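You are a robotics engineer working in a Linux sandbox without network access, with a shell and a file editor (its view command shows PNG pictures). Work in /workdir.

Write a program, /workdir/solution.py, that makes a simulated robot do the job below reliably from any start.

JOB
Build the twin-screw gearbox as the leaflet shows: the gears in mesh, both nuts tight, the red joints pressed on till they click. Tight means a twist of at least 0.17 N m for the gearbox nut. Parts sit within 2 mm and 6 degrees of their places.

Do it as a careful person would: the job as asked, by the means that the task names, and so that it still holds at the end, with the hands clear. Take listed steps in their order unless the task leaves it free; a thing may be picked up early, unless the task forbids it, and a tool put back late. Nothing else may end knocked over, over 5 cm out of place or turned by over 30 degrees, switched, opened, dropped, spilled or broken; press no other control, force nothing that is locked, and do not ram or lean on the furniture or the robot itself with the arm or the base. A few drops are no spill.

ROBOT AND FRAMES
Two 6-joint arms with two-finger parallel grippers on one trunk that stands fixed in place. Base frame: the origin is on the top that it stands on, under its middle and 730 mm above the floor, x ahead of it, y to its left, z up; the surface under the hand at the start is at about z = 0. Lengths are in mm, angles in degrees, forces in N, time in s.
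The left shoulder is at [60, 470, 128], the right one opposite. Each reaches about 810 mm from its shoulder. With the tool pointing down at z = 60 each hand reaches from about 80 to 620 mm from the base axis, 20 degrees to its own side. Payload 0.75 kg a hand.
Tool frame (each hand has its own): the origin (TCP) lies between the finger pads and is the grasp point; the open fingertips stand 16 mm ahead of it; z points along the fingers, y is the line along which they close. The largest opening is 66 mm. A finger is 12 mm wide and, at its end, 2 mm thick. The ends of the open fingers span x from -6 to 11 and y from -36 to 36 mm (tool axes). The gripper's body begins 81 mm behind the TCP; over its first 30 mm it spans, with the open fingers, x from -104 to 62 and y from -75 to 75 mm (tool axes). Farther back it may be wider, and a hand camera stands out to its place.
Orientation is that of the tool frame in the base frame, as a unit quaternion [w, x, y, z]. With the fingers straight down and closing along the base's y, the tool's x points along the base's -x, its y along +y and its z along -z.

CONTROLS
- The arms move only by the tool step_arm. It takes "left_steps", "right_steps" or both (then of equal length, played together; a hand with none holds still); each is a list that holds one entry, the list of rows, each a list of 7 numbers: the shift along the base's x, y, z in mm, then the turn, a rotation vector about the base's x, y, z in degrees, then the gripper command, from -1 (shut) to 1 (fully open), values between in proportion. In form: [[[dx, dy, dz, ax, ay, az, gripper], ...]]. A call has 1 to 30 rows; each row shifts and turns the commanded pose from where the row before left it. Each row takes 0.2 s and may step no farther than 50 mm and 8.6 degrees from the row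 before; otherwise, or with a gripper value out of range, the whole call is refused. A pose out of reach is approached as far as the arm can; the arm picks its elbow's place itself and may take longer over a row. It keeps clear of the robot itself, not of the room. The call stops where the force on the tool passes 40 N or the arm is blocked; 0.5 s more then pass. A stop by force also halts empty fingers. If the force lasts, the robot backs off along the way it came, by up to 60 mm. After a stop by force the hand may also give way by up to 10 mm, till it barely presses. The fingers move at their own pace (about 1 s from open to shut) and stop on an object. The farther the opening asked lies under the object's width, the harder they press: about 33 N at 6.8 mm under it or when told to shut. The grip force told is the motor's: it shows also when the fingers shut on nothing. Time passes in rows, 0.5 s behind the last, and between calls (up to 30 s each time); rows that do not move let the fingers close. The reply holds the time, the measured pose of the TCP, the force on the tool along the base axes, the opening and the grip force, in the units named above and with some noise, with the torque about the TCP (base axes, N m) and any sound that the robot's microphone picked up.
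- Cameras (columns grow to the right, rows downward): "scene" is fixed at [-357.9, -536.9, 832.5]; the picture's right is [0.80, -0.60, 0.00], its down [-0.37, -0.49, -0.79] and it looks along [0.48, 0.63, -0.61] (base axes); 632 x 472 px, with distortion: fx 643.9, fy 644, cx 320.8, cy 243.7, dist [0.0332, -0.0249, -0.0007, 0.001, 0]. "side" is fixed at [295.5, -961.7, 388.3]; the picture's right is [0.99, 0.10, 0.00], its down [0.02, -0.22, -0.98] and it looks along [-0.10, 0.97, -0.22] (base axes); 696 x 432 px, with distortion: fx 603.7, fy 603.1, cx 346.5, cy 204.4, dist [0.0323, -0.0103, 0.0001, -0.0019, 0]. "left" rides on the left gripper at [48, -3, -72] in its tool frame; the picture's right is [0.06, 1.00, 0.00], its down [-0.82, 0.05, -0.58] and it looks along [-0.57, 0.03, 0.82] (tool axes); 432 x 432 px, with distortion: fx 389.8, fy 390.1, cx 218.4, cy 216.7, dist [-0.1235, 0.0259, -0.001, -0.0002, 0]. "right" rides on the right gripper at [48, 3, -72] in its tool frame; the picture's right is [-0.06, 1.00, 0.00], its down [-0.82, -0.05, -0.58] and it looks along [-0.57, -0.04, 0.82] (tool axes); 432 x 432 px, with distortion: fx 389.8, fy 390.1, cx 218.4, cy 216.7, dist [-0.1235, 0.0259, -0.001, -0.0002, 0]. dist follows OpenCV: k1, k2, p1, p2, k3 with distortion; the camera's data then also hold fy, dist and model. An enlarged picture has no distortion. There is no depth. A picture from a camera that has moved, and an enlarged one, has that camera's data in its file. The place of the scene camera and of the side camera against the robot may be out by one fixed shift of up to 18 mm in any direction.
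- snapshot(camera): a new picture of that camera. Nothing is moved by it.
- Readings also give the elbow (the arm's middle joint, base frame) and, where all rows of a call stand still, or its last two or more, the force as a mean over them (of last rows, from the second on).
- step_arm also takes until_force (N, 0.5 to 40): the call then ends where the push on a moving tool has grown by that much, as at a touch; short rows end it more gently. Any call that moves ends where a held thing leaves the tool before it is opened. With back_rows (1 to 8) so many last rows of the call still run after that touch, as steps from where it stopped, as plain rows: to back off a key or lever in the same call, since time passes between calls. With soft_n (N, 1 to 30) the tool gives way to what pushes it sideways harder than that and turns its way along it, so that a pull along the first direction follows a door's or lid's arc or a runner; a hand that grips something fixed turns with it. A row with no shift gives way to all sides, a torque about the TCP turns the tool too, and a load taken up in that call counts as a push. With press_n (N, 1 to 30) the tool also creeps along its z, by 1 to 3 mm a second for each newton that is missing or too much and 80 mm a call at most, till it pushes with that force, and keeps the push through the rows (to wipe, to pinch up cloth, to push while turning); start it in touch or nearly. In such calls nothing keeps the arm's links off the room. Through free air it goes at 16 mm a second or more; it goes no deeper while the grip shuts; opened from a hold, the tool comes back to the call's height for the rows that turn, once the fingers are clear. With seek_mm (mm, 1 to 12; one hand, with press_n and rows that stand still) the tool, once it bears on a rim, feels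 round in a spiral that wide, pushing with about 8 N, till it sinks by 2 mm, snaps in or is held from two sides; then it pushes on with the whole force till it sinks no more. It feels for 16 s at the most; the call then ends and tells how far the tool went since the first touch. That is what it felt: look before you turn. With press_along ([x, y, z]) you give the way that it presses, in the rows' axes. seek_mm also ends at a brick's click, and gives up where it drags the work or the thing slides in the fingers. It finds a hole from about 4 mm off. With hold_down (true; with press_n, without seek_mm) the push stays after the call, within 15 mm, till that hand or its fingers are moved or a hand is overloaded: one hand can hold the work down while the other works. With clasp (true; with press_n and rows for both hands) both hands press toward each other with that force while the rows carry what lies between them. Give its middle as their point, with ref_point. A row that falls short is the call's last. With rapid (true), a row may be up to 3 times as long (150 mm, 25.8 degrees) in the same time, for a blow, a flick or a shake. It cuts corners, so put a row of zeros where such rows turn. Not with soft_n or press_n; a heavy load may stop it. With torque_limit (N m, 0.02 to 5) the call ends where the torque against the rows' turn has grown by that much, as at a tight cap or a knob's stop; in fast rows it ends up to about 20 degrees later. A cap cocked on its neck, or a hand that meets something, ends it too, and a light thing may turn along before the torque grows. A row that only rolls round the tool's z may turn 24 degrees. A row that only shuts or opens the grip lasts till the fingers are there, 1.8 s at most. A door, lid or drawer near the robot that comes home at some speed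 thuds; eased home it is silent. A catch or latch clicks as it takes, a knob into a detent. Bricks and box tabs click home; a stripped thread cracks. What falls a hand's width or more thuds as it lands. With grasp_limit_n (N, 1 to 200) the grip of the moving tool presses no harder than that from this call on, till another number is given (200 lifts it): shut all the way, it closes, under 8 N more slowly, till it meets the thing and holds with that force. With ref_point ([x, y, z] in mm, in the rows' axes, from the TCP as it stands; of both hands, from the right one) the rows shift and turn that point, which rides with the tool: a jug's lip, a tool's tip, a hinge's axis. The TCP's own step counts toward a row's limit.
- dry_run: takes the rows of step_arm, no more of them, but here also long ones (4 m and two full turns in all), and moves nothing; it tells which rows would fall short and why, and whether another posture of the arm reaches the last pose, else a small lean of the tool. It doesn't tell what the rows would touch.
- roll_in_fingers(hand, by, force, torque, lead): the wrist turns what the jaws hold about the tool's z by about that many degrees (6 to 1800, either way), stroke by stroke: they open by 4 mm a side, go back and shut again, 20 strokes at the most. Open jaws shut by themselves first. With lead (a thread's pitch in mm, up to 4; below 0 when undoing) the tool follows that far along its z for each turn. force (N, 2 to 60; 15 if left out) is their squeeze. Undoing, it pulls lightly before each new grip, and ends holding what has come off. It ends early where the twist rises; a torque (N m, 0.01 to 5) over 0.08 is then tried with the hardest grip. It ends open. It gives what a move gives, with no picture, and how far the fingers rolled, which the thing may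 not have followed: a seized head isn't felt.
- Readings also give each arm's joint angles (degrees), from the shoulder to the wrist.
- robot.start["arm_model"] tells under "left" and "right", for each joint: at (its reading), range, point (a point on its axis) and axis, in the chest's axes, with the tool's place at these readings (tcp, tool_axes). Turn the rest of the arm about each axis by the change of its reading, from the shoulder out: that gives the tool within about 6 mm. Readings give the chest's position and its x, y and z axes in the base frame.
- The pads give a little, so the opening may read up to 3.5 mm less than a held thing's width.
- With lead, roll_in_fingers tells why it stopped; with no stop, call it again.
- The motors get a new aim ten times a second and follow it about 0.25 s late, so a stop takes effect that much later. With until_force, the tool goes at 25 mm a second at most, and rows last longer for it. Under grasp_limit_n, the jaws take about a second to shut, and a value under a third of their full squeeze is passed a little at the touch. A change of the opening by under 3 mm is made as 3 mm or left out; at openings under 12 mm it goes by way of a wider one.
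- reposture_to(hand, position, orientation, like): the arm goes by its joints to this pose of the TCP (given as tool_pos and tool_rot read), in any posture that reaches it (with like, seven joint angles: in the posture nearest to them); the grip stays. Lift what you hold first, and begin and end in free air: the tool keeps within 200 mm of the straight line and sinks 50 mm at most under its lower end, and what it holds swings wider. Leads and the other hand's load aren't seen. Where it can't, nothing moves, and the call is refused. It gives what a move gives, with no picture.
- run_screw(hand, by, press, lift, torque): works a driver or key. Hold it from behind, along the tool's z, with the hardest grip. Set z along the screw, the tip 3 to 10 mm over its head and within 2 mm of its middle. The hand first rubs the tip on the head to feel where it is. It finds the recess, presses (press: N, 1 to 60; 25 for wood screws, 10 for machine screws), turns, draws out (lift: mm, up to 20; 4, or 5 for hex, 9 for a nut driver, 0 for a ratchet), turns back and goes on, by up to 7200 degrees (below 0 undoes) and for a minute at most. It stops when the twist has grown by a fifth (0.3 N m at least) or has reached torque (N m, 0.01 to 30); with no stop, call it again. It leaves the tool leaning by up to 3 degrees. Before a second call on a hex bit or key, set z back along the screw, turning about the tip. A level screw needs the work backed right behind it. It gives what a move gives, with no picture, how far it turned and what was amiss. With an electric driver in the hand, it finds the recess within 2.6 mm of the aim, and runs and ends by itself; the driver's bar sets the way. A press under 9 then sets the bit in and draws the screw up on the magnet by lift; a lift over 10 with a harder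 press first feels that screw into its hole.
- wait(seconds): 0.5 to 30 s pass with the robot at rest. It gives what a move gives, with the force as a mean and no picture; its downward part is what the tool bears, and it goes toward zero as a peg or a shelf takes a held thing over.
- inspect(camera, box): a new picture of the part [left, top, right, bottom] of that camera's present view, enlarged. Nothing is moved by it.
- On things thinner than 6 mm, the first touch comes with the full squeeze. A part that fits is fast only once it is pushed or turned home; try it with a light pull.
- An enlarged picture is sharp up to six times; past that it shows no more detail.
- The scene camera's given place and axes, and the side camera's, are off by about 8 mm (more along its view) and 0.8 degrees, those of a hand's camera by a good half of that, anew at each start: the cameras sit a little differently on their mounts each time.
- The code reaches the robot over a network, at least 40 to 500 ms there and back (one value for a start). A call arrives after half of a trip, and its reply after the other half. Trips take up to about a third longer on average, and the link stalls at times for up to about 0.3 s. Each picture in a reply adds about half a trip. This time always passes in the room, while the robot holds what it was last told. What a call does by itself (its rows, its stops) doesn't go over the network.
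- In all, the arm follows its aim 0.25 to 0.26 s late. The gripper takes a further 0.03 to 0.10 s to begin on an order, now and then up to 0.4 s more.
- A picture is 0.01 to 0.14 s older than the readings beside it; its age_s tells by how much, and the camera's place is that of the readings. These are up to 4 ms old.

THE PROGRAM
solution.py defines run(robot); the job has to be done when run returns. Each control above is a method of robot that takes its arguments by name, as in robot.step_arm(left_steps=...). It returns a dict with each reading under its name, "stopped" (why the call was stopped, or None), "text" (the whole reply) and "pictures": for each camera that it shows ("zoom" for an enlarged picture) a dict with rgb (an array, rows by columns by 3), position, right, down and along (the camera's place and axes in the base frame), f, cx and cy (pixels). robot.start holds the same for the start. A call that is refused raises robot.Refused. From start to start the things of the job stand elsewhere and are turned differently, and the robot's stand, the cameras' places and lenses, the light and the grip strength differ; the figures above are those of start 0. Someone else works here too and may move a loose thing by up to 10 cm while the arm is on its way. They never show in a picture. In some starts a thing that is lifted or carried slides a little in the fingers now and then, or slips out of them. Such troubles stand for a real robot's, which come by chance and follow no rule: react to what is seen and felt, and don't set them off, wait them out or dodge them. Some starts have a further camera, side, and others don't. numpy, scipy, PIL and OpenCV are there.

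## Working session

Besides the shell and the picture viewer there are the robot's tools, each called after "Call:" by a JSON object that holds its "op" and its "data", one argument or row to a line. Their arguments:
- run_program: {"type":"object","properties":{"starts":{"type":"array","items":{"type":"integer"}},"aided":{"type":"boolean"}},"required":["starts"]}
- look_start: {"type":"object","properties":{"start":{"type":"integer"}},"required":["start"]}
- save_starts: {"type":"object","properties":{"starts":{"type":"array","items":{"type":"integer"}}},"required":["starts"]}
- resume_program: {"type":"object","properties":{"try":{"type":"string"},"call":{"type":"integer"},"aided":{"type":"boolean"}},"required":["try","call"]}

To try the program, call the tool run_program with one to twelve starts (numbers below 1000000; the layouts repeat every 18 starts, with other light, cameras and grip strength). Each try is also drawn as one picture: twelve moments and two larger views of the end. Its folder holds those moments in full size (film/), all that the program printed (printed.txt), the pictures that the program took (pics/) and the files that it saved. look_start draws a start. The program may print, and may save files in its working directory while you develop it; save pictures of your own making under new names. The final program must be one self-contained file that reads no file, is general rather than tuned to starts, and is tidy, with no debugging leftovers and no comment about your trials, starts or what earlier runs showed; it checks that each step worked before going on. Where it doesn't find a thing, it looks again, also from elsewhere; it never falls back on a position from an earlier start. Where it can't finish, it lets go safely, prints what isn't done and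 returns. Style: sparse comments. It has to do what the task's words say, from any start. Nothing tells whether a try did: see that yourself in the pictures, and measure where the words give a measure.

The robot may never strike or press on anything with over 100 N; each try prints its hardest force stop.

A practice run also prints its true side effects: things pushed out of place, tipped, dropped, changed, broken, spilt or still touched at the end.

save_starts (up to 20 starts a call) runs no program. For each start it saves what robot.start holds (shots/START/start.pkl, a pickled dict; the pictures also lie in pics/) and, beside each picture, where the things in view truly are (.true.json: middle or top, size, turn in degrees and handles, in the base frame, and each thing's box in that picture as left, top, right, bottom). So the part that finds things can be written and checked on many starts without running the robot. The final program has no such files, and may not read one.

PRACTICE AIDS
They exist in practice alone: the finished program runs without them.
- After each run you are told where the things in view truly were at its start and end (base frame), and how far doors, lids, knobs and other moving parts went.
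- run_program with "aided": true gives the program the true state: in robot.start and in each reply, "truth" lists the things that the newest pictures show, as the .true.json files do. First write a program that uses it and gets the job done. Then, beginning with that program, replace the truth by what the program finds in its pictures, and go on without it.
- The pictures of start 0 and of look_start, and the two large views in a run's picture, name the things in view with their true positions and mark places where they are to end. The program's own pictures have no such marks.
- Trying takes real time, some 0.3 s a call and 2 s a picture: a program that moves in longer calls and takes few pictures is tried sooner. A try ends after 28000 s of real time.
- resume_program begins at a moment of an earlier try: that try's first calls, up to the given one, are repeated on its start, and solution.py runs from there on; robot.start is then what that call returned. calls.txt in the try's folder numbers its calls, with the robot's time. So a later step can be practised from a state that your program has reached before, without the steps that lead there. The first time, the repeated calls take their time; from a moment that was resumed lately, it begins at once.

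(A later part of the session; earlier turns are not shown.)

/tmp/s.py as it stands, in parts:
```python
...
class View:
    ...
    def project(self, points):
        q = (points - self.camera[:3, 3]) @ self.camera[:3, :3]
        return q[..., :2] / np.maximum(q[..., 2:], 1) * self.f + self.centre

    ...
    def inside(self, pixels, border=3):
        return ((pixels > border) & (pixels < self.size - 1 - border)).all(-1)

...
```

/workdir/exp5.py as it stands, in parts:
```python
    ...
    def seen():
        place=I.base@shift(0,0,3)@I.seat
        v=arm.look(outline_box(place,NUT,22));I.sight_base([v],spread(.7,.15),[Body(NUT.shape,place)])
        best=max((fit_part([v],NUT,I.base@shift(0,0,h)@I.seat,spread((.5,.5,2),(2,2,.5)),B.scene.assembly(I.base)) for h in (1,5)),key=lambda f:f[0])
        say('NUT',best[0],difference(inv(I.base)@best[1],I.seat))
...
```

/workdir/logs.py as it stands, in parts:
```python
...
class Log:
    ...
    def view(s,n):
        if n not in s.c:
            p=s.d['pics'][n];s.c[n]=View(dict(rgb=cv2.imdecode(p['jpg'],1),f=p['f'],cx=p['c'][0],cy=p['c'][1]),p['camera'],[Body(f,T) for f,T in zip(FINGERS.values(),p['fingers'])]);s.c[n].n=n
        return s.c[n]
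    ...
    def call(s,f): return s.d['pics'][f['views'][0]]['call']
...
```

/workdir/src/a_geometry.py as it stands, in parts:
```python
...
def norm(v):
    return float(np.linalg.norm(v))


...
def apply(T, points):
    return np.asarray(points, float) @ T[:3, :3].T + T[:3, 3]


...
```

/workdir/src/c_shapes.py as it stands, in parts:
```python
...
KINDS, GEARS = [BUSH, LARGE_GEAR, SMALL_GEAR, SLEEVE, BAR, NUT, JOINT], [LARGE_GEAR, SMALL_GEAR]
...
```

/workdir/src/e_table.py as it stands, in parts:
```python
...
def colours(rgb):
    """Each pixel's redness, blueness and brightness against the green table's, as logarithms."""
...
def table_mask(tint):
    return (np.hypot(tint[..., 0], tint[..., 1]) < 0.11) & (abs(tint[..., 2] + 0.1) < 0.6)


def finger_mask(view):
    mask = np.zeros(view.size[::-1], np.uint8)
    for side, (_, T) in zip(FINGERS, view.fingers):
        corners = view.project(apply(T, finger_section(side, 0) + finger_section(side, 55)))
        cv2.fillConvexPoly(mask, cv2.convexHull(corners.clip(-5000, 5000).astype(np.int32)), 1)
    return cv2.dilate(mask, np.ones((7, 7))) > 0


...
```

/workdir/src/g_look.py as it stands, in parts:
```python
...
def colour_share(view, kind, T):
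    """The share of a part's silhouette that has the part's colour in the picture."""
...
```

```bash
cd /workdir && cat src/i_build.py
```

```text
# ---------------------------------------------------------------- building

# seat: the part's pose on the base; gates: the heights over it at which the part meets a pin or a hole
Step = namedtuple('Step', 'kind seat gates')
THREAD, PITCH = 6.1, 1.0    # a nut slides down its stud to this height, where its thread takes
TWISTS = (0.27, 0.27, 0.21, 0.2, 0.185, 0.185)    # N m; the lower ones are for a grip that slips
WRIST, STROKE = np.eye(6)[5], 155    # the last joint turns a nut between this angle and its negative
STOPS = {NUT: THREAD, JOINT: 5.0}    # how high these stand over their seats before they are screwed or pressed
HOME = 2.6    # a joint that is seen lower than this has passed its catch
Seating = namedtuple('Seating', 'cost posture seat arm lean hold')


class Absent(Failed):
    """The part is not at its seat."""


def leaflet():
    def pair(kind, y, z, *gates):
        return [Step(kind, shift(0, side * y, z), gates) for side in (-1, 1)]
    return [*pair(BUSH, HOLES, 67, 7), *pair(LARGE_GEAR, HOLES, 68, 14), *pair(SMALL_GEAR, PINS, 82, 17, 10.5),
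            *pair(SLEEVE, STUDS, PLATE, 48.2), Step(BAR, shift(0, 0, 102) @ turn(Z, 90), (20.3,)),
            *pair(NUT, STUDS, 110, 12.2), *pair(BUSH, HOLES, 103, 29, 7), *pair(JOINT, HOLES, 120, 12)]


def hover_height(step):
    return step.gates[0] + 14 + 10 * (step.kind is BAR)


def mesh(kind, T):
    """The way a gear's teeth stand, as a complex number that is the same for all four gears when they mesh."""
    side = np.sign(T[1, 3])
    sense = side if kind is SMALL_GEAR else -side
    return side * np.exp(2j * np.pi * sense * heading(T[:3, 0]) / kind.period), sense


def meshed(kind, seat, mounted):
    """A seat, for a gear turned so that its teeth fall between those of the gears that are in place."""
    wanted = sum(mesh(other, T)[0] / (T[1, 3] - seat[1, 3]) ** 2 for other, T in mounted if other in GEARS and kind in GEARS)
    if not wanted:
        return seat
    own, sense = mesh(kind, seat)
    return seat @ turn(Z, sense * np.angle(wanted / own) / (2 * np.pi) * kind.period)


class Site:
    """Work at one seat, by the base's pose as the hand's camera last showed it."""

    def __init__(self, builder, arm, step, seat, hold):
        self.builder, self.scene, self.arm, self.hold = builder, builder.scene, arm, hold
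        self.kind, self.gates, self.seat, self.base = step.kind, step.gates, seat, builder.scene.base
        self.hover, self.sighted = hover_height(step), False

    def part_at(self, height):
        return self.base @ shift(0, 0, height) @ self.seat

    def tool_at(self, height):
        return self.part_at(height) @ inv(self.hold)

    @property
    def error(self):
        """How far the part, where the fingers have it, is from its seat."""
        return difference(inv(self.base) @ self.arm.tool @ self.hold, self.seat)

    def sight_base(self, views, part):
        place = self.part_at(0)[:3, 3]
        modes = spread(0.6, 0.12) if self.sighted else self.arm.doubt(place)
        seen = fit(views, self.scene.assembly(self.base), modes, [Body(self.kind.shape, part)], place, tries=12)
        say('  base', seen.score, seen.count, difference(seen.motion @ self.base @ self.seat, self.base @ self.seat))
        if seen.score > 0.42 and seen.count > 40:
            self.base, self.sighted = seen.motion @ self.base, True
        elif not self.sighted:
            raise Failed('the base does not show')

    def measure(self, *heights):
        """The part's pose near one of these heights over its seat, as a picture shows it."""
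        around = np.r_[outline_box(self.part_at(0), self.kind, 22), outline_box(self.part_at(max(heights)), self.kind, 8)]
        views = [self.arm.look(around)] + ([] if self.sighted else [self.arm.look()])
        self.sight_base(views, self.part_at(heights[0]))
        best = 0, None
        for height in heights:
            if best[0] < 0.6:
                modes = spread((0.4, 0.4, 2), (1, 1, 0.5)) if height < 8 else spread((1, 1, 3), (4, 4, 0.5))
                found = fit_part(views[:1], self.kind, self.part_at(height), modes, self.scene.assembly(self.base))
                say('  measured', height, found[0], difference(found[1], self.part_at(0)))
                best = max(best, found, key=lambda f: f[0])
        if best[0] < 0.4:
            raise Absent(f'the {self.kind.name} does not show at its place')
        return best[1]

    def height(self, T):
        return apply(inv(self.part_at(0)) @ T, np.zeros(3))[2]


class Insertion(Site):
    """Takes a held part down to its seat and leaves it there."""

    def __init__(self, builder, arm, step, seat, hold):
        super().__init__(builder, arm, step, seat, hold)
        self.part, self.planned = arm.load or Part(step.kind, np.zeros(3), 1), hold
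        self.stop, self.slack = STOPS.get(step.kind, 0), 3.5 if step.kind is JOINT else 1.8
        self.lodged = self.stop + 2.3 if self.stop else min(self.gates[-1] - 3, 10)    # let go below this, it stays

    def sight(self):
        """Looks at the held part and the base together."""
        arm, part, mouth = self.arm, self.part, self.part_at(self.gates[0])[:3, 3]
        views = [arm.look()] if self.kind is BAR or not self.sighted else []
        if self.kind is not BAR:
            views.append(arm.look(np.r_[outline_box(arm.tool @ part.hold, self.kind, 4), mouth + box_corners((-20,) * 3, (20, 20, 0))]))
        self.builder.check_hold(arm, views[-1], self.scene.assembly(self.base))
        say('  hold', difference(part.hold, self.hold))
        self.hold = part.hold
        self.sight_base(views, arm.tool @ part.hold)
        if self.kind in GEARS:
            self.match_teeth(views)

    def match_teeth(self, views):
        others = [Body(self.kind.shape, self.arm.tool @ self.hold)] + self.scene.assembly(self.base)
        for kind, T in self.scene.mounted:
            if kind in GEARS:
                score, seen = fit_part(views, kind, self.base @ T, spread(0.25, 0), others)
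                say('  teeth', kind.name, score, difference(seen, self.base @ T))
                if score > 0.35:
                    T[:3, :3] = turn(Z, heading((inv(self.base) @ seen)[:3, 0]))[:3, :3]
        self.seat = meshed(self.kind, self.seat, self.scene.mounted)

    def line_up(self):
        for height, within in ((self.hover - 7, None), (self.gates[0] + 2.5, (0.7, 2.2))):
            self.sight()
            slid = difference(self.hold, self.planned)
            if norm(slid[:3]) > 4.5 or norm(slid[3:5]) > 7:
                raise Failed(f'the {self.kind.name} slid in the fingers')
            self.arm.move_to(self.tool_at(height), within, 8)
        say('  line', self.error - (0, 0, self.gates[0], 0, 0, 0))

    def lower(self):
        """Returns whether the part has gone past all its gates."""
        arm = self.arm
        for gate in self.gates:
            if self.error[2] > gate - 3:
                arm.push_to(self.tool_at(gate - 5))
                say('  gate', gate, self.error, arm.force)
            if self.error[2] > gate - 3 and arm.force[2] < 6:
                arm.press_to(self.tool_at(gate - 4), 5)
                say('  more', gate, self.error, arm.force)
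            if self.error[2] > gate - 2.5:
                arm.seek()
                say('  seek', self.error, arm.force)
            if self.error[2] > gate - 2.5 or not self.builder.holding(arm):
                return False
            self.base = shift(*apply(pose(self.base[:3, :3]), self.error[:3] * (1, 1, 0))) @ self.base
        if self.error[2] > self.stop + 1:
            arm.push_to(self.tool_at(self.stop - 2))
            say('  seat', self.error, arm.force, arm.width)
        for force, beyond in ((4, 1.2), (9, 2)):
            if self.error[2] > self.stop + beyond:
                arm.press_to(self.tool_at(self.stop), force)
                say('  seat', force, self.error, arm.force, arm.width)
        if self.error[2] > self.lodged:
            arm.seek()
            say('  seek2', self.error, arm.force)
        return True

    def settled(self):
        """Returns whether the free part is down; where it has stuck on its way, the fingers take it again."""
        T = self.measure(*dict.fromkeys((self.stop, 0, self.stop + 4, *self.gates)))
        if self.height(T) < self.stop + self.slack:
            if self.kind in GEARS:
                self.seat = self.seat @ turn(Z, heading((inv(self.part_at(0)) @ T)[:3, 0]))
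            return True
        target = shift(apply(T, self.kind.middle) - apply(self.part_at(0), self.kind.middle)) @ self.tool_at(0)
        self.arm.move_to(target, (1.5, 1.5))
        self.arm.set_opening(0)
        self.arm.load, self.part.hold = self.part, self.hold
        self.arm.move_to(self.tool_at(self.hover))
        return False

    def run(self):
        if not self.arm.load and self.settled():
            return self.seat
        for _ in range(3):
            self.line_up()
            through = self.lower()
            self.sight()
            say('  seen', self.error)
            if through and self.error[2] < self.lodged:
                self.builder.let_go(self.arm)
                if self.settled():
                    return self.seat
            else:
                self.arm.move_to(self.tool_at(self.hover))
        raise Failed(f'the {self.kind.name} does not go in')


class Tightening(Site):
    """Runs a nut down its stud with the wrist, stroke by stroke, and tightens it."""

    def twist(self):
        return -np.array(self.arm.reply[self.arm.name + '_ft_torque']) @ self.arm.tool[:3, 2]

    def grip(self, height, pad):
        """Winds the wrist back and shuts the fingers so that the nut lies at x = pad between them."""
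        arm = self.arm
        self.hold = shift(pad - self.hold[0, 3], 0, 0) @ self.hold
        above = arm.line_to(shift(0, 0, max(0, height + 8 - self.error[2])) @ arm.tool)[-1]
        arm.follow([above, np.r_[above[:5], -STROKE * arm.sense]])
        self.seat = self.seat @ turn(Z, heading((inv(self.part_at(0)) @ arm.tool @ self.hold)[:3, 0]))
        if norm(self.error[:2]) > 3:
            arm.move_to(self.tool_at(height + 10), (2.5, 3))
        arm.move_to(self.tool_at(height - 0.7), (0.8, 1.2), 8)
        arm.set_opening(0)
        say('  grip', self.error - (0, 0, height, 0, 0, 0), arm.width, arm.reply[arm.name + '_finger_force'])
        if not self.gripping():
            raise Failed('the fingers missed the nut')

    def gripping(self):
        return -4 < self.arm.width - NUT.width < 2 and norm(self.error[:2]) < 3

    def release(self):
        self.arm.relax()
        self.arm.set_opening(NUT.width + 11)

    def roll(self, angle, pace, limit):
        """Turns the wrist alone, following the thread; returns whether the twist grew by the limit."""
        arm = self.arm
        rates = joint_twists(*arm.linkage.chain(arm.command))
        goal = arm.command + np.linalg.solve(rates, [0, 0, -angle / 360 * PITCH, 0, 0, 0]) + arm.sense * WRIST * angle
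        stopped = arm.send(list(np.linspace(arm.command, goal, int(angle / pace) + 2)[1:]), torque_limit=limit)
        if stopped and 'torque' not in stopped:
            raise Failed(f'the {arm.name} arm was stopped: {stopped}')
        return bool(stopped)

    def run_down(self, height):
        """One stroke, slow near the seat; returns the nut's new height and whether it resists."""
        arm, resists = self.arm, False
        self.grip(max(height, 0), -arm.errors[18])
        if height >= THREAD:
            arm.press_to(self.tool_at(height - 1), 6)
            say('  preload', self.error, arm.force)
        highest = max(self.error[2], THREAD) + 3
        while arm.roll < STROKE - 10 and self.gripping() and not resists:
            before, free = arm.roll, (height - 0.6) / PITCH * 360
            resists = self.roll(min(STROKE - before, max(free, 78)), 6.9 if free > 78 else 3, 0.15) or self.twist() > 0.15
            height -= (arm.roll - before) / 360 * PITCH
            say('  rolled', height, arm.roll, self.error[:3], arm.force, self.twist(), arm.width)
        if self.error[2] > highest:
            arm.load = Part(NUT, np.zeros(3), 1)
            arm.load.hold = self.hold
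            raise Failed('the thread does not take the nut')
        self.release()
        return height, resists

    def cinch(self, height, limit):
        """Turns the nut on a little, held in the pads' middle; returns whether it stood that twist."""
        self.grip(max(height, 0), PAD)
        stood = self.roll(45, 3, limit)
        say('  cinch', limit, stood, self.arm.roll + STROKE, self.twist(), self.error[:3], self.arm.force, self.arm.width)
        self.release()
        return stood

    def tighten(self, height):
        """Returns whether the nut has twice stood more than the twist that is asked for."""
        stood = 0
        for limit in TWISTS:
            stood += self.cinch(height, limit)
            if stood == 2:
                return True
        return False

    def run(self):
        height = self.height(self.measure(THREAD, 3, 0))
        height = THREAD if height > THREAD - 1.5 else height - 0.5
        for _ in range(14):
            height, resists = self.run_down(height)
            tight = resists and self.tighten(height)
            if tight:
                break
        self.arm.move_to(shift(0, 0, 24) @ self.arm.tool)
        if self.height(self.measure(0, 3, THREAD)) > 1.8 or not tight:
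            raise Failed('the nut is not tight')


class Pressing(Site):
    """Presses a joint home with the shut fingertips."""

    def clicked(self):
        return any(sound in arm.heard for sound in ('snap', 'click') for arm in self.builder.arms)

    def run(self):
        arm = self.arm
        height = self.height(self.measure(STOPS[JOINT], 0, 9))
        if height < HOME and self.clicked():
            return
        arm.set_opening(0)
        arm.move_to(self.tool_at(height + 4), (1, 2), 6)
        for force in (10, 18, 26):
            arm.press_to(self.tool_at(0), force)
            say('  press', force, self.error, arm.force)
            if self.error[2] < HOME and self.clicked():
                break
        arm.relax()
        arm.move_to(self.tool_at(self.hover))
        arm.set_opening(30)
        if self.height(self.measure(0, STOPS[JOINT])) > HOME:
            raise Failed('the joint is not home')


class Builder(Handler):
    def __init__(self, robot):
        super().__init__(robot)
        self.clue = None    # where the part that is wanted was last seen
        self.visited = False    # whether it has been over its seat, and may be there

    def best_seating(self, arm, step, hold, width):
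        choices = []
        for spin in spins(step.kind):
            seat = meshed(step.kind, step.seat, self.scene.mounted) @ turn(Z, spin)
            T = self.scene.base @ seat @ inv(hold)
            inward = T[:3, 0] @ self.scene.base[:3, 1] * np.sign(seat[1, 3])
            choices.append((1 + tilt_of(T) / 6 - inward + (arm is self.right), T, seat))
        return self.best_posture(arm, choices, 6, hover_height(step), width=width, loaded=False)

    def seatings(self, step, holds, width):
        """For each arm and each of the holds that reach the seat a Seating, the cheapest first."""
        found = [Seating(*best, arm, lean, hold) for arm in self.arms for lean, hold in holds(arm)
                 for best in [self.best_seating(arm, step, hold, width)] if best]
        if not found:
            raise Failed(f'no hand reaches the place of the {step.kind.name}')
        return sorted(found, key=lambda seating: seating.cost)

    def ways_in(self, step):
        leans = [0] if step.kind is NUT else [0, 10, -10, 20, -20, 30, -30, 45, -45]
        return self.seatings(step, lambda arm: [(lean, nominal_hold(arm, step.kind, lean)) for lean in leans], step.kind.width + 10)

    def plan(self, part, ways, detour):
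        """The best grasp, and whether it leads straight to the seat or to another place on the table."""
        least, plan = np.inf, None
        for way in ways:
            grasp = self.best_grasp(way.arm, part, way.lean, least - way.cost)
            if grasp:
                least, plan = way.cost + grasp.cost, (grasp, True)
        cost, taker = ways[0].cost + detour, ways[0].arm
        for lean, arm in itertools.product(sorted(range(-135, 136, 15), key=abs), self.arms):
            grasp = self.best_grasp(arm, part, lean, least - cost)
            rest = grasp and self.best_rest(arm, taker, part, grasp.hold, least - cost - grasp.cost)
            if rest:
                least, plan = cost + grasp.cost + rest.cost, (grasp, False)
        if not plan:
            raise Failed(f'the {part.kind.name} cannot be grasped')
        say(part.kind.name, part.place, part.pose[:3, 2], plan[0].arm.name, 'direct' if plan[1] else 'MOVE', least, plan[0].cost, 'lean', wrap(heading(plan[0].hold[[2, 0], 2]) - 180), plan[0].posture)
        return plan

    def work_at(self, step, way, width, work):
        """Takes an empty hand over a seat at which a part stands."""
        self.scene.pending = [Body(step.kind.toothless, self.scene.base @ shift(0, 0, step.gates[0]) @ way.seat)]
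        way.arm.grip = opening_command(width)
        self.go(way.arm, way.posture)
        self.scene.pending = []
        return work(self, way.arm, step, way.seat, way.hold).run()

    def mount(self, step):
        """Gets a part into a hand, by way of a better place on the table if need be, and puts it in."""
        ways, direct = self.ways_in(step), len(self.mishaps) % 2 == 1
        if self.visited and not self.working.load:
            with suppress(Absent):
                return self.work_at(step, ways[0], step.kind.width + 12, Insertion)
        self.visited = False
        for moves in range(4):
            if not self.working.load:
                part = self.find(step.kind, ways[0].arm.shoulder * (1, 0.55, 0) + 200 * X if self.clue is None else self.clue)
                self.clue, part.troubles = part.place, part.troubles + 1
                if step.kind is BAR and self.draw_clear(part):
                    part = self.find(BAR, part.place)
                grasp, direct = self.plan(part, ways, 6 + 10 * moves + 6 * (step.kind is JOINT))
                self.pick(part, grasp)
                part.troubles -= 1
            arm, part = self.working, self.working.load
            best = direct and self.best_seating(arm, step, part.hold, step.kind.width + 10)
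            if best:
                say(' insert', best.cost, best.posture)
                self.go(arm, best.posture)
                self.clue, self.visited = None, True
                return Insertion(self, arm, step, best.tag, part.hold).run()
            self.put_down(arm, ways[0].arm)
            self.clue = part.place
        raise Failed(f'the {step.kind.name} cannot be taken the right way up')

    def build(self, step):
        seat = self.mount(step)
        checkpoint(self, 'fin', step)
        if step.kind is NUT:
            self.work_at(step, self.ways_in(step)[0], NUT.width + 11, Tightening)
        if step.kind is JOINT:
            holds = [(lean, touching(JOINT, lean)) for lean in (0, 10, -10, 20, -20)]
            way = min(self.seatings(step, lambda arm: holds, 30), key=lambda way: way.cost + abs(way.lean) / 2)
            self.work_at(step, way, 30, Pressing)
        self.scene.mounted.append((step.kind, seat))
        self.clue, self.visited, self.left.heard, self.right.heard = None, False, '', ''

    def recover(self):
        """Gets the hand free after a failure, and looks for what it may have lost."""
        arm, self.scene.pending = self.working, []
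        arm.relax()
        lost = arm.load and not self.holding(arm)
        place = arm.tool[:3, 3] * (1, 1, 0)
        if lost:
            arm.load = None
        if not arm.load and arm.width < 30:
            arm.set_opening(arm.width + 11)
        for rise in (60, 40, 20) if arm.tool[2, 3] < 190 else ():
            above = arm.joints_for(shift(0, 0, rise) @ arm.tool, arm.q)
            if above is not None and self.room(arm, [above])[0] > min(self.room(arm, [arm.q])[0], 8):
                arm.move_to(shift(0, 0, rise) @ arm.tool)
                break
        if lost:
            self.clue = place
            self.look_at(place, 330)

    def persist(self, action, *arguments):
        self.mishaps = []
        while True:
            try:
                if self.mishaps:
                    self.recover()
                return action(*arguments)
            except Failed as failure:
                self.mishaps.append(self.working.tool)
                if len(self.mishaps) > 7:
                    raise
                say('FAILED', failure)
                print(f'Trying again: {failure}.')

    def finish(self):
        """Sets down what a hand still holds, and takes the hands away."""
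        with suppress(Failed):
            if self.working.load:
                self.put_down(self.working, self.working)
        for arm in sorted(self.arms, key=lambda arm: arm is not self.working):
            if arm.load:
                arm.set_opening(arm.width + 11)
            arm.load, self.working = None, arm
            self.park(arm)


def run(robot):
    builder, steps = Builder(robot), leaflet()
    try:
        builder.persist(builder.survey)
        while steps:
            checkpoint(builder, 15 - len(steps))
            builder.persist(builder.build, steps[0])
            steps.pop(0)
    except Failed as failure:
        print(f'Given up: {failure}. Not done: {", ".join(step.kind.name for step in steps)}.')
    try:
        builder.persist(builder.finish)
    except Failed as failure:
        print(f'The hands are not taken away: {failure}.')
```

```bash
cd /workdir && cat mk.sh ck.sh dbg.py exp3.py ed.py /tmp/t_ex.py /tmp/t_sum.py dev.py logs.py; ls runs | tail -15
```

```text
#!/bin/sh
cat src/*.py "$@" > solution.py
python3 -c "import ast;ast.parse(open('solution.py').read())"
#!/bin/sh
# ck.sh RUN NAME : append a checkpoint to solution.py
f=$(ls runs/$1/ck_$2.pkl | head -1); echo $f
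echo "BLOB='$(base64 -w0 $f)'" >> solution.py; wc -c solution.py

# ======== development wrapper
import pickle, sys, time, traceback, os, io, base64, zlib
np.set_printoptions(precision=2, suppress=True, linewidth=200)
FITS, MOVES, TEXTS, _fit, _send = [], [], [], fit, Arm.send
def _who(n=2):
    f = sys._getframe(n); out = []
    while f and len(out) < 3 and f.f_code.co_name != 'run':
        if f.f_code.co_name[0] != '<': out.append(f.f_code.co_name)
        f = f.f_back
    return '<'.join(out)
def _names():
    return {id(BASE): 'base', **{id(k.toothless): k.name + '-' for k in KINDS}, **{id(k.shape): k.name for k in KINDS}, **{id(s): 'finger' for s in FINGERS.values()}}
PICS = {}
def fit(views, bodies, modes, others=(), about=None, tries=8):
    r = _fit(views, bodies, modes, others, about, tries)
    N = _names(); pack = lambda bs, M=np.eye(4): [(N.get(id(s), '?'), M @ T) for s, T in bs]
    for v in views:
        if not hasattr(v, 'n'):
            v.n = len(PICS); PICS[v.n] = dict(jpg=cv2.imencode('.png', v.rgb)[1], f=v.f, c=v.centre, camera=v.camera, fingers=[T for _, T in v.fingers], call=CALLS[0])
    FITS.append(dict(who=_who(), views=[v.n for v in views], bodies=pack(bodies, r.motion), start=pack(bodies), others=pack(others), score=r.score, count=r.count, modes=modes, about=about))
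    return r
def _dsend(self, commands, stride=36, **o):
    q0, c0 = self.q, self.command
    r = _send(self, commands, stride, **o)
    MOVES.append(dict(arm=self.name, who=_who(), q0=q0, c0=c0, commands=commands, q=self.q, stopped=r, force=self.force, o=o, call=CALLS[0], bearing=self.bearing(self.q)))
    return r
Arm.send = _dsend
CALLS = [0]
class Counting:
    def __init__(self, robot): self._r = robot; self.start = robot.start; self.Refused = robot.Refused; self.clock = 0
    def __getattr__(self, n):
        def call(**k):
            CALLS[0] += 1
            r = getattr(self._r, n)(**k); self.clock = r.get("clock", self.clock)
            TEXTS.append((CALLS[0], n, {a: b for a, b in k.items() if 'steps' not in a}, r['text']))
            extra = {a: r[a] for a in r if 'sound' in a or 'heard' in a}
            if extra or r.get('stopped'): say('   !', n, r.get('stopped'), extra)
            return r
        return call
SAY = open('say.txt', 'w')
def say(*a): print('[%d]' % CALLS[0], *[round(float(x), 2) if isinstance(x, (float, np.floating)) else x for x in a], flush=True, file=SAY)
class _P(pickle.Pickler):
    def persistent_id(s, o):
        if isinstance(o, Kind): return 'K' + o.name
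        if isinstance(o, Counting): return 'robot'
        if isinstance(o, type) and o.__name__ in globals() and globals()[o.__name__] is o: return 'C' + o.__name__
    def reducer_override(s, o):
        if type(o).__name__ in ('Builder', 'Arm', 'Scene', 'Part', 'Linkage'): return object.__new__, (type(o),), o.__dict__
        return NotImplemented
K = [0]
def checkpoint(B, k, step=None):
    if k == 'fin':
        if step.kind not in STOPS: return
        k = K[0] + .5
    else: K[0] = k
    B.scene.gaps = {}
    f = io.BytesIO()
    for a in B.arms: a.reply = None; a.lens = {**a.lens, 'rgb': np.zeros_like(a.lens['rgb'])}
    _P(f).dump((B, k, CALLS[0])); open('ck_%04.1f_%d.pkl' % (k, CALLS[0]), 'wb').write(zlib.compress(f.getvalue()))
def restore(robot, blob):
    class U(pickle.Unpickler):
        def persistent_load(s, p): return robot if p == 'robot' else globals()[p[1:]] if p[0] == 'C' else {k.name: k for k in KINDS}[p[1:]]
    B, k, CALLS[0] = U(io.BytesIO(zlib.decompress(base64.b64decode(blob)))).load()
    B.mishaps = []
    if len(B.unseen) != len(SEARCH):
        B.unseen = np.ones(len(SEARCH)); B.outlooks = [(a, q, B.covered(a, q) * c.max()) for a, q, c in B.outlooks]
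    for a in B.arms: a.sense = np.sign(a.linkage.axes[5] @ a.linkage.tool[:3, 2])
    return B, k
_main = experiment if 'experiment' in globals() else run
EXTRA = {}
def run(robot):
    robot = Counting(robot)
    try: _main(robot)
    except BaseException: traceback.print_exc(limit=-2, file=sys.stdout)
    pickle.dump(dict(fits=FITS, moves=MOVES, pics=PICS, texts=TEXTS, **EXTRA), open('log.pkl', 'wb'))
    print('calls', CALLS[0], 'clock', robot.clock, 'cpu %.0f' % time.process_time())


_run = run
def experiment(robot):
    if 'BLOB' not in globals(): return _run(robot)
    B,k0=restore(robot,BLOB)
    for k,step in list(enumerate(leaflet()))[int(k0):]:
        checkpoint(B,k)
        B.persist(B.build,step)
    B.persist(B.finish)
def rep(f,a,b,n=1):
    s=open(f).read();assert s.count(a)>=1,(f,a);assert n==0 or s.count(a)==n,(f,a,s.count(a));open(f,'w').write(s.replace(a,b))
def between(f,a,b,new):
    s=open(f).read();i=s.index(a);j=s.index(b,i) if b else len(s);open(f,'w').write(s[:i]+new+s[j:])
import sys,time; sys.path.insert(0,'/workdir')
from logs import *
KN={k.name:k for k in KINDS}
for run in sys.argv[1:]:
    L=Log(run);seen={}
    cks=sorted(glob.glob(f'/workdir/runs/{run}/ck_*'),key=lambda f:int(f.split('_')[-1][:-4]))
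    for f in L.fits:
        if 'examine' in f['who']: seen.setdefault(f['views'][0],[]).append(f)
    for n,fs in seen.items():
        f=fs[0];old=max(fs,key=lambda f:f['score']*(f['count']>40));v=L.view(n);kind=KN[f['start'][0][0]];place=apply(f['start'][0][1],kind.middle)*(1,1,0)
        ck=[c for c in cks if int(c.split('_')[-1][:-4])<=L.call(f)] or cks[:1]
        B=load_ck(ck[-1].split('runs/')[1])
        class A: look=staticmethod(lambda *a:v)
        p=Part(kind,place,.9);B.scene.parts.append(p);t=time.time();ok=B.examine(A,p);To=old['bodies'][0][1]
        if not ok and old['score']<.45 and time.time()-t<8: continue
        d=norm(apply(p.pose,kind.middle)-apply(To,kind.middle));a=min(angle_between(p.pose[:3,2],To[:3,2]),angle_between(p.pose[:3,2],-To[:3,2]) if kind.two_way else 180)
        if not ok or d>1 or a>2 or old['score']<.55 or time.time()-t>8: print(run,L.call(f),kind.name,'old %.2f'%old['score'],ok,'d %.1f a %.1f'%(d,a),p.pose[:3,2],'%.1fs'%(time.time()-t),flush=True)
import sys,glob,re,pickle
for d in sorted(glob.glob('/workdir/runs/%s_*'%sys.argv[1])):
    S=open(d+'/say.txt').read();L=pickle.load(open(d+'/log.pkl','rb'))
    cin=' '.join('%s%s'%(m[1][0],round(float(m[2]))) for m in re.findall(r'cinch (\S+) (\w+) (\S+)',S))
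    pr=' '.join(re.findall(r' press (\d+)',S))
    fmax=max((float((m['force']**2).sum()**.5),m['call'],m['who'].split('<')[1] if '<' in m['who'] else '') for m in L['moves'])
    odd=[(c,l[:70]) for c,n,o,t in L['texts'] for l in t.split('\n') if re.search('leant|blocked|thud|crack|left the tool',l)]
    print(d.split('_')[-1],'seek',S.count(' seek'),'MOVE',S.count('MOVE'),'| cinch',cin,'| press',pr,'| fmax %.0f %d %s'%fmax,odd[:3])
import glob,pickle,os,sys,json,__main__
for _f in sorted(glob.glob('/workdir/src/*.py')): exec(compile(open(_f).read(),_f,'exec'))
from PIL import Image
from mont import mont
np.set_printoptions(precision=2,suppress=True,linewidth=200)
def cam_pose(p):
    l,_,r=np.linalg.svd(np.c_[p['right'],p['down'],p['along']]);return pose(l@r,p['position'])
def tool_pose(r,h):
    w,x,y,z=r[h+'_tool_rot'];return pose(Rotation.from_quat([x,y,z,w]).as_matrix(),r[h+'_tool_pos'])
def undist(p,k=.92):
    if 'dist' not in p: return p
    K=np.array([[p['f'],0,p['cx']],[0,p['fy'],p['cy']],[0,0,1]]);N=np.array([[p['f']*k,0,p['cx']],[0,p['f']*k,p['cy']],[0,0,1]])
    m=cv2.initUndistortRectifyMap(K,p['dist'],None,N,p['rgb'].shape[1::-1],cv2.CV_32FC1)
    q={a:b for a,b in p.items() if a!='dist'};q['f']=p['f']*k;q['rgb']=cv2.remap(p['rgb'],*m,cv2.INTER_CUBIC,borderMode=cv2.BORDER_REPLICATE);return q
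def overlay(v,bodies,others=(),s=1,text='',col=(255,0,255),im=None):
    im=cv2.resize(v.rgb,None,fx=s,fy=s,interpolation=cv2.INTER_CUBIC) if im is None else np.array(im)
    if bodies:
        P,_=v.outline(bodies,others)
        for u in ((v.project(P)+.5)*s-.5).round().astype(int): im[u[1],u[0]]=col
    if text: cv2.putText(im,text,(3,12),cv2.FONT_HERSHEY_SIMPLEX,.4,(255,255,0),1)
    return Image.fromarray(im)
def refine(make,p0,sd,cases,iters=6,sig=(3,2,1.4,1,1,.7)):
    Shape.frozen={}
    """cases: dicts views, T, modes, arg, others. make(p,arg)->list of Body in frame T. Joint LS of shape params and poses."""
    keys=list(sd);p=dict(p0);k=len(keys)
    for c in cases: c.setdefault('a',np.zeros(c['modes'].shape[1]))
    for s in sig:
        A=np.diag([1/sd[q]**2 for q in keys]);b=np.array([(p0[q]-p[q])/sd[q]**2 for q in keys]);keep=[];sc=[]
        for c in cases:
            T=moved(c['T'],c['modes']@c['a']);m=c['modes'].shape[1];H=np.zeros((k+m,k+m));g=np.zeros(k+m)
            B=lambda p:[Body(sh,T@t) for sh,t in make(p,c.get('arg'))]
            for v in c['views']:
                P,Tn=v.outline(B(p),c.get('others',()))
                if len(P)<5: continue
                u,n,rate=v.linearise(P,Tn,T[:3,3]);off,w=v.match(u,n,s);sc.append(w.mean())
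                cols=[]
                for q in keys:
                    e=sd[q]*.01;al=np.vstack([np.c_[apply(t,x[0]),x[1]@t[:3,:3].T] for sh,t in B({**p,q:p[q]+e}) for x in [sh.edges(apply(inv(t),v.camera[:3,3]),v.f/4)]])
                    d,i=cKDTree(np.c_[al[:,:3],al[:,3:]*3]).query(np.c_[P,Tn*3]);x=((v.project(al[i,:3])-u)*n).sum(1);cols.append(x/e*(abs(x)<1.5))
                J=np.c_[np.array(cols).T,np.einsum('ni,nij->nj',n,rate)@c['modes']]
                H+=(J.T*w)@J/(4*s*s);g+=(J.T*w)@off/(4*s*s)
            Hm=np.linalg.inv(H[k:,k:]+np.eye(m));gm=g[k:]-c['a']
            A+=H[:k,:k]-H[:k,k:]@Hm@H[k:,:k];b+=g[:k]-H[:k,k:]@Hm@gm;keep.append((Hm,gm,H[k:,:k]))
        d=np.linalg.solve(A,b)
        for q,x in zip(keys,d): p[q]+=x
        for c,(Hm,gm,C) in zip(cases,keep): c['a']=c['a']+Hm@(gm-C@d)
    for c in cases: c['fit']=moved(c['T'],c['modes']@c['a'])
    print({q:'%.3f+-%.3f'%(p[q],e) for q,e in zip(keys,np.sqrt(np.diag(np.linalg.inv(A))))},'score %.2f'%np.mean(sc))
    return p
for _n in ("View","Body","Shape"): globals()[_n].__module__="dev"
def say(*a): print(*[round(float(x),2) if isinstance(x,(float,np.floating)) else x for x in a])
def checkpoint(*a): pass
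def load_ck(pat):
    import io,zlib
    class U(pickle.Unpickler):
        def persistent_load(s,p): return None if p=='robot' else globals()[p[1:]] if p[0]=='C' else {k.name:k for k in KINDS}[p[1:]]
    return U(io.BytesIO(zlib.decompress(open(sorted(glob.glob('/workdir/runs/'+pat))[0],'rb').read()))).load()[0]
from dev import *
SH={'base':BASE,**{k.name+'-':k.toothless for k in KINDS},**{k.name:k.shape for k in KINDS}}
class Log:
    def __init__(s,run):
        s.d=pickle.load(open(glob.glob(f'/workdir/runs/{run}/log.pkl')[0],'rb'));s.fits=s.d['fits'];s.moves=s.d['moves'];s.c={}
    def view(s,n):
        if n not in s.c:
            p=s.d['pics'][n];s.c[n]=View(dict(rgb=cv2.imdecode(p['jpg'],1),f=p['f'],cx=p['c'][0],cy=p['c'][1]),p['camera'],[Body(f,T) for f,T in zip(FINGERS.values(),p['fingers'])]);s.c[n].n=n
        return s.c[n]
    def bodies(s,bs): return [Body(SH[n],T) for n,T in bs if n in SH]
    def call(s,f): return s.d['pics'][f['views'][0]]['call']
    def draw(s,f,scale=1,k=0,im=None,col=(255,0,255)):
        return overlay(s.view(f['views'][k]),s.bodies(f['bodies']),s.bodies(f['others']),scale,'' if im else '%d %s %s %.2f n%d'%(s.d['pics'][f['views'][k]]['call'],f['who'][:22],f['bodies'][0][0],f['score'],f['count']),col,im)
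    def best(s,test=lambda f:True):
        b={}
        for f in s.fits:
            key=(tuple(f['views']),f['bodies'][0][0])
            if test(f) and (key not in b or f['score']>b[key]['score']): b[key]=f
        return list(b.values())
    def calls(s,lo,hi,scale=1):
        ims={}
        for f in s.best():
            for k,n in enumerate(f['views']):
                if lo<=s.d['pics'][n]['call']<=hi:
                    ims[n]=s.draw(f,scale,k,ims.get(n),(0,255,255) if n in ims else (255,0,255))
        return [ims[n] for n in sorted(ims)]
def sheet(ims,cols=4,out='/tmp/m.png',scale=1):
    ims=[np.array(i) for i in ims];h=max(i.shape[0] for i in ims);w=max(i.shape[1] for i in ims)
    ims=[np.pad(i,((0,h-i.shape[0]),(0,w-i.shape[1]),(0,0))) for i in ims]
    cols=min(cols,len(ims))
    while len(ims)%cols: ims.append(ims[0]*0)
    M=Image.fromarray(np.vstack([np.hstack(ims[i:i+cols]) for i in range(0,len(ims),cols)]))
    (M if scale==1 else M.resize((int(M.width*scale),int(M.height*scale)),Image.LANCZOS)).save(out)
if __name__=='__main__':
    a=sys.argv;sheet(Log(a[1]).calls(int(a[2]),int(a[3])),int(a[4]) if len(a)>4 else 4,scale=float(a[5]) if len(a)>5 else 1)
028_start30
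028_start33
028_start35
029_start22
029_start26
029_start28
029_start29
029_start31
029_start32
029_start34
029_start36
029_start37
029_start38
029_start39
029_start40
```

```bash
cd /workdir && cat runs/029_start26/printed.txt | head -20; grep -n "FAILED\|direct\|MOVE" runs/029_start26/say.txt | cut -c1-170 | head -40; echo ------; cat runs/029_start40/printed.txt | head; grep -n "FAILED\|bar " runs/029_start40/say.txt | cut -c1-170 | head -30
```

```text
Trying again: the small gear is not where it was.
Trying again: the right arm was stopped: stopped in row 7 (right hand): the force on the tool passed its limit at 56 N (the readings are from after the stop); the commanded pose is now the measured one.
Trying again: the right arm was stopped: stopped in row 7 (right hand): the force on the tool passed its limit at 48 N (the readings are from after the stop); the commanded pose is now the measured one.
Trying again: the right arm was stopped: stopped in row 7 (right hand): the force on the tool passed its limit at 40 N (the readings are from after the stop); the commanded pose is now the measured one.
Trying again: the right arm was stopped: stopped in row 7 (right hand): the force on the tool passed its limit at 57 N (the readings are from after the stop); the commanded pose is now the measured one.
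Trying again: the left arm was stopped: stopped in row 25 (left hand): the force on the tool passed its limit at 40 N (the readings are from after the stop); the commanded pose is now the measured one.
Trying again: the right arm was stopped: stopped in row 4 (right hand): the force on the tool passed its limit at 40 N (the readings are from after the stop); the commanded pose is now the measured one.
Trying again: the right arm was stopped: stopped in row 7 (right hand): the force on the tool passed its limit at 50 N (the readings are from after the stop); the commanded pose is now the measured one.
Given up: the right arm was stopped: stopped in row 29 (right hand): the force on the tool passed its limit at 51 N (the readings are from after the stop); the commanded pose is now the measured one. Not done: small gear, sleeve, sleeve, bar, nut, nut, bush, bush, joint, joint.
calls 311 clock 836.7 cpu 316
1:[50] bush [299.84 410.12   0.  ] [-0.  0.  1.] left direct 0.46 0.0 lean 0.0 [ 15.05  -8.62 137.33   1.97  50.   -42.7 ]
18:[76] bush [ 82.05 266.96   0.  ] [-0. -0.  1.] left direct 0.01 0.0 lean 0.0 [ 84.86 -16.57 145.28   1.84  50.15 -32.83]
35:[102] large gear [173.24 329.96   0.  ] [-0.58 -0.05  0.81] left direct 7.9 4.3 lean -20.0 [ 76.13 -25.03 145.63 -18.54  65.92  66.96]
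52:[128] large gear [-40.17 254.77   0.  ] [-0. -0.  1.] left direct 0.01 0.0 lean 0.0 [115.79 -15.99 133.97   1.97  61.03 -16.35]
72:[153] small gear [403.33 387.78   0.  ] [-0.    0.01  1.  ] left direct 1.7 0.0 lean 0.0 [ 14.45   9.54 115.46   1.97  53.7  -51.12]
74:[155] FAILED the small gear is not where it was
75:[161] small gear [254.73 482.8    0.  ] [-0.    0.01  1.  ] left direct 1.7 0.0 lean 0.0 [ -4.35 -18.33 147.66   2.63  49.13  79.64]
102:[194] small gear [ 199.37 -242.92    0.  ] [0.86 0.02 0.51] right direct 12.37 2.72 lean -45.0 [  49.58   -1.89  128.57   13.32   65.52 -138.68]
104:[197] FAILED the right arm was stopped: stopped in row 7 (right hand): the force on the tool passed its limit at 56 N (the readings are from after the stop); the comm
105:[207] small gear [ 204.16 -244.15    0.  ] [-0.89 -0.02 -0.45] right direct 21.11 11.46 lean -45.0 [  46.83    1.35  127.3    15.54   66.84 -142.63]
107:[210] FAILED the right arm was stopped: stopped in row 7 (right hand): the force on the tool passed its limit at 48 N (the readings are from after the stop); the comm
108:[220] small gear [ 206.68 -246.45   -0.  ] [0.9  0.02 0.43] right direct 25.46 15.82 lean -45.0 [  45.48    2.14  126.66   16.16   68.11 -144.25]
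110:[223] FAILED the right arm was stopped: stopped in row 7 (right hand): the force on the tool passed its limit at 40 N (the readings are from after the stop); the comm
111:[233] small gear [ 207.13 -242.43   -0.  ] [0.9  0.02 0.43] right MOVE 25.27 5.13 lean -90.0 [ 76.61  -9.44 142.13 -34.86  49.    99.95]
113:[235] FAILED the right arm was stopped: stopped in row 7 (right hand): the force on the tool passed its limit at 57 N (the readings are from after the stop); the comm
114:[249] small gear [ 254.05 -195.89    0.  ] [0.58 0.81 0.  ] left direct 14.91 7.12 lean -45.0 [ 66.69  49.26  60.09  50.55  33.76 -99.91]
116:[252] FAILED the left arm was stopped: stopped in row 25 (left hand): the force on the tool passed its limit at 40 N (the readings are from after the stop); the comma
117:[282] small gear [ 205.5  -244.64    0.  ] [0.92 0.02 0.39] right direct 23.72 14.08 lean -45.0 [  44.67    3.67  125.43   17.62   70.11 -145.71]
119:[285] FAILED the right arm was stopped: stopped in row 4 (right hand): the force on the tool passed its limit at 40 N (the readings are from after the stop); the comm
120:[292] small gear [ 205.46 -249.04    0.  ] [0.92 0.02 0.39] right MOVE 26.56 12.28 lean 45.0 [ 43.54   4.31 125.17  17.13  70.17  33.39]
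122:[294] FAILED the right arm was stopped: stopped in row 7 (right hand): the force on the tool passed its limit at 50 N (the readings are from after the stop); the comm
123:[307] small gear [ 201.77 -236.31    0.  ] [0.94 0.02 0.35] right MOVE 31.98 10.62 lean 75.0 [ 87.51   2.45 134.13 -39.74  66.85 -68.21]
------
Trying again: the base does not show.
Trying again: the base does not show.
calls 772 clock 1586.3 cpu 148
169:[271] bar [455.72  81.49   0.  ] [-0.1  -0.31  0.94] left direct 4.13 1.46 lean 10.0 [ 48.88  48.87  43.46 -13.53  89.03 -41.49]
176:[280] FAILED the base does not show
180:[285] FAILED the base does not show
183:[299] bar [454.   105.88   0.  ] [-0.01 -0.02  1.  ] left direct 6.13 0.0 lean 0.0 [ 43.23  42.44  59.07  -3.58  77.47 -16.47]
```

```bash
cd /workdir && cat /tmp/t_ex3.py; cat /tmp/t_b.py; cat t_map.py
```

```text
import sys,time; sys.path.insert(0,'/workdir')
from logs import *
KN={k.name:k for k in KINDS}
def frac(view, kind, T):
    tint, mask = colours(view.rgb), np.zeros(view.size[::-1], np.uint8)
    cv2.fillConvexPoly(mask, cv2.convexHull(np.int32(view.project(apply(T, kind.corners)))), 1)
    if tint is None: return -1
    seen = tint[(mask > 0) & ~finger_mask(view)]
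    miss = np.linalg.norm((seen - kind.tint) * TINT_SCALE, axis=1)
    return np.sum((miss < 0.22 + 0.2*norm(kind.tint[:2])) & ~table_mask(seen)) / max(len(seen),1)
R={}
for d in sorted(glob.glob('/workdir/runs/02[2-7]_*')):
    run=d.split('/')[-1]
    if not os.path.exists(d+'/log.pkl'): continue
    L=Log(run);seen={}
    for f in L.fits:
        if 'examine' in f['who']: seen.setdefault(f['views'][0],[]).append(f)
    for n,fs in seen.items():
        old=max(fs,key=lambda f:f['score']*(f['count']>40));v=L.view(n);kind=KN[old['start'][0][0]]
        fr=frac(v,kind,old['bodies'][0][1])
        R.setdefault(kind.name,[]).append((fr,old['score'],run,L.call(old)))
for k,r in R.items():
    good=sorted(x for x in r if x[1]>.55); bad=sorted(x for x in r if .38<x[1]<=.55)
    print(k,len(good),'good lowest:',[('%.2f %.2f'%x[:2],*x[2:]) for x in good[:4]])
    print('    doubtful:',[('%.2f %.2f'%x[:2],*x[2:]) for x in bad])
import sys,time; sys.path.insert(0,'/workdir')
from logs import *
for d in sorted(glob.glob('/workdir/runs/02[89]_*')):
    run=d.split('/')[-1];L=Log(run);seen={}
    for f in L.fits:
        if f['bodies'][0][0]=='bar' and ('examine' in f['who'] or 'pick' in f['who'] and 'refit' in f['who']): seen.setdefault(f['views'][0],[]).append(f)
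    out=[]
    for n,fs in seen.items():
        f=max(fs,key=lambda f:f['score']*(f['count']>40));T=f['bodies'][0][1];out.append('%d %s %.2f n%d z%.1f tilt%.1f'%(L.call(f),'ex' if 'examine' in f['who'] else 'pk',f['score'],len(fs),T[2,3],angle_between(T[:3,2],Z)))
    print(run,' | '.join(out))
L=Log('029_start40');fs=[f for f in L.fits if L.call(f)==271]
for f in sorted(fs,key=lambda f:-f['score'])[:400:14][:10]: T=f['bodies'][0][1];print('%.2f'%f['score'],f['count'],T[:3,3],T[:3,2],'start',f['start'][0][1][:3,3],f['start'][0][1][:3,2])
flat=[f for f in fs if angle_between(f['bodies'][0][1][:3,2],Z)<5];f=max(flat,key=lambda f:f['score'])
sheet([L.draw(f,1.5),L.draw(max(fs,key=lambda f:f['score']),1.5)],2)
from dev import *
def draw_map(B,spare=None,s=3,out='/tmp/map.png',box=(-100,700,-350,700)):
    sc=B.scene;im=np.zeros((*GRID.shape[:2],3),np.uint8);im[sc.bare]=(60,120,60)
    g=sc.gap_maps(spare)
    im[(g[1]<0)]=(200,120,0);im[g[2]<0]=(200,0,200)
    im=cv2.resize(im,None,fx=s,fy=s,interpolation=cv2.INTER_NEAREST)
    P=lambda p:tuple(int(v) for v in ((np.array(p[:2])-GRID[0,0])/CELL*s+s/2)[::-1])
    for p in sc.parts:
        cv2.polylines(im,[cv2.convexHull(np.array([P(c) for c in apply(p.pose,p.kind.corners)]))],True,(255,255,255) if p.merit>.5 else (255,0,0))
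        cv2.putText(im,p.kind.name[:2]+'%.1f'%p.merit,P(p.place+(0,10,0)),0,.35,(255,255,0))
    cv2.polylines(im,[cv2.convexHull(np.array([P(c) for c in apply(sc.base,box_corners((-40,-108,0),(40,108,0)))]))],True,(0,255,255))
    a,b=P((box[0],box[2])),P((box[1],box[3]));im=im[a[1]:b[1],a[0]:b[0]]
    Image.fromarray(im).save(out);return im
if __name__=='__main__':
    ims=[draw_map(load_ck(a)) for a in sys.argv[1:]];Image.fromarray(np.hstack(ims)).save('/tmp/map.png')
```

```bash
cd /workdir && cat > /tmp/t_ex4.py <<'E'
import sys,time; sys.path.insert(0,'/workdir')
from logs import *
KN={k.name:k for k in KINDS}
def stats(view, kind, T):
    tint, mask = colours(view.rgb), np.zeros(view.size[::-1], np.uint8)
    px=view.project(apply(T, kind.corners))
    ins=view.inside(px).mean()
    if tint is None: return ins,-1
    cv2.fillConvexPoly(mask, cv2.convexHull(np.int32(px.clip(-5000,5000))), 1)
    mm=norm(T[:3,3]-view.camera[:3,3])/view.f
    d=cv2.distanceTransform(1-mask,cv2.DIST_L2,3)*mm
    around=(d>1.5)&(d<7)&~finger_mask(view)
    return ins, table_mask(tint)[around].mean() if around.any() else -1
R={}
for d in sorted(glob.glob('/workdir/runs/02[2-9]_*')):
    run=d.split('/')[-1]
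    if not os.path.exists(d+'/log.pkl'): continue
    L=Log(run);seen={}
    for f in L.fits:
        if 'examine' in f['who']: seen.setdefault(f['views'][0],[]).append(f)
    for n,fs in seen.items():
        old=max(fs,key=lambda f:f['score']*(f['count']>40));v=L.view(n);kind=KN[old['start'][0][0]];T=old['bodies'][0][1]
        R.setdefault(kind.name,[]).append((*stats(v,kind,T),old['score'],colour_share(v,kind,T),old['count'],run,L.call(old)))
pickle.dump(R,open('/tmp/R.pkl','wb'))
F=lambda x:'in%.2f bare%.2f sc%.2f col%.2f n%d %s %d'%x
for k,r in R.items():
    ok=[x for x in r if x[2]>.45 and x[2]+x[3]>1.1]
    print('==',k,len(r),len(ok))
    for x in sorted(ok,key=lambda x:x[0])[:5]:
        if x[0]<1: print('  in  ',F(x))
    for x in sorted(ok,key=lambda x:x[1])[:4]: print('  bare',F(x))
    for x in sorted(ok,key=lambda x:x[2])[:3]: print('  scor',F(x))
E
time python3 /tmp/t_ex4.py
```

```text
== bush 227 227
  bare in1.00 bare0.64 sc0.78 col0.97 n334 022_start0 589
  bare in1.00 bare0.64 sc0.78 col0.98 n329 028_start18 513
  bare in1.00 bare0.65 sc0.73 col0.98 n322 029_start36 547
  bare in1.00 bare0.95 sc0.74 col0.95 n402 028_start35 53
  scor in1.00 bare0.97 sc0.62 col0.97 n332 023_start6 53
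  scor in1.00 bare1.00 sc0.62 col0.82 n280 029_start38 48
  scor in1.00 bare1.00 sc0.62 col0.98 n323 029_start31 71
== large gear 105 102
  bare in1.00 bare0.30 sc0.72 col0.94 n258 023_start2 184
  bare in1.00 bare0.35 sc0.66 col0.93 n261 028_start33 137
  bare in1.00 bare0.36 sc0.68 col0.91 n262 025_start15 135
  bare in1.00 bare0.44 sc0.66 col0.93 n262 028_start20 126
  scor in1.00 bare0.91 sc0.52 col0.67 n234 028_start22 134
  scor in1.00 bare0.98 sc0.55 col0.60 n353 028_start22 173
  scor in1.00 bare0.97 sc0.55 col0.61 n350 028_start22 146
== small gear 113 101
  in   in0.69 bare0.30 sc0.79 col0.96 n133 029_start26 194
  in   in0.88 bare0.00 sc0.66 col0.49 n303 029_start26 249
  bare in0.88 bare0.00 sc0.66 col0.49 n303 029_start26 249
  bare in1.00 bare0.20 sc0.75 col0.99 n420 029_start26 207
  bare in1.00 bare0.21 sc0.49 col1.00 n193 029_start26 304
  bare in1.00 bare0.21 sc0.54 col1.00 n245 029_start26 220
  scor in1.00 bare0.21 sc0.49 col1.00 n193 029_start26 304
  scor in1.00 bare0.97 sc0.53 col0.82 n505 023_start6 180
  scor in1.00 bare0.98 sc0.54 col0.83 n388 023_start5 153
== sleeve 98 98
  bare in1.00 bare0.71 sc0.65 col0.92 n237 029_start39 240
  bare in1.00 bare0.72 sc0.75 col0.93 n230 023_start3 217
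  bare in1.00 bare0.88 sc0.73 col0.94 n238 028_start21 222
  bare in1.00 bare0.91 sc0.80 col0.90 n289 022_start1 292
  scor in1.00 bare1.00 sc0.62 col0.90 n227 023_start12 223
  scor in1.00 bare1.00 sc0.65 col0.93 n232 023_start4 199
  scor in1.00 bare0.71 sc0.65 col0.92 n237 029_start39 240
== bar 69 69
  in   in0.89 bare0.32 sc0.87 col0.91 n196 023_start11 309
  in   in0.89 bare0.29 sc0.77 col0.88 n187 028_start25 261
  in   in0.94 bare1.00 sc0.90 col0.93 n211 023_start2 422
  in   in0.97 bare0.41 sc0.87 col0.91 n163 023_start12 279
  in   in0.97 bare0.44 sc0.90 col0.91 n334 023_start8 254
  bare in1.00 bare0.27 sc0.66 col0.93 n134 023_start4 254
  bare in1.00 bare0.28 sc0.94 col0.90 n164 023_start3 273
  bare in0.89 bare0.29 sc0.77 col0.88 n187 028_start25 261
  bare in1.00 bare0.29 sc0.94 col0.91 n136 028_start30 289
  scor in1.00 bare0.49 sc0.45 col0.80 n254 022_start16 251
  scor in1.00 bare0.31 sc0.63 col0.88 n310 029_start40 271
  scor in1.00 bare0.27 sc0.66 col0.93 n134 023_start4 254
== nut 146 109
  in   in0.75 bare0.02 sc0.71 col0.86 n119 024_start2 536
  bare in0.75 bare0.02 sc0.71 col0.86 n119 024_start2 536
  bare in1.00 bare0.68 sc0.87 col0.79 n223 028_start27 421
  bare in1.00 bare0.69 sc0.90 col0.80 n292 029_start32 456
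  bare in1.00 bare0.69 sc0.90 col0.81 n302 025_start14 455
  scor in0.75 bare0.02 sc0.71 col0.86 n119 024_start2 536
  scor in1.00 bare0.96 sc0.80 col0.80 n224 025_start17 320
  scor in1.00 bare0.99 sc0.81 col0.80 n223 028_start30 455
== joint 117 117
  in   in0.83 bare0.97 sc0.66 col0.85 n289 022_start10 791
  in   in0.92 bare0.98 sc0.77 col0.64 n261 022_start16 638
  in   in0.98 bare0.96 sc0.59 col0.84 n347 022_start16 712
  bare in1.00 bare0.75 sc0.73 col0.93 n300 029_start29 672
  bare in1.00 bare0.75 sc0.67 col0.92 n301 023_start11 808
  bare in1.00 bare0.83 sc0.61 col0.84 n467 029_start29 634
  bare in1.00 bare0.84 sc0.54 col0.87 n457 023_start11 715
  scor in1.00 bare0.91 sc0.52 col0.92 n225 023_start13 683
  scor in1.00 bare1.00 sc0.52 col0.85 n364 029_start34 623
  scor in1.00 bare0.91 sc0.53 col0.85 n460 029_start31 661
real	0m57.545s
user	0m55.174s
sys	0m2.187s
```

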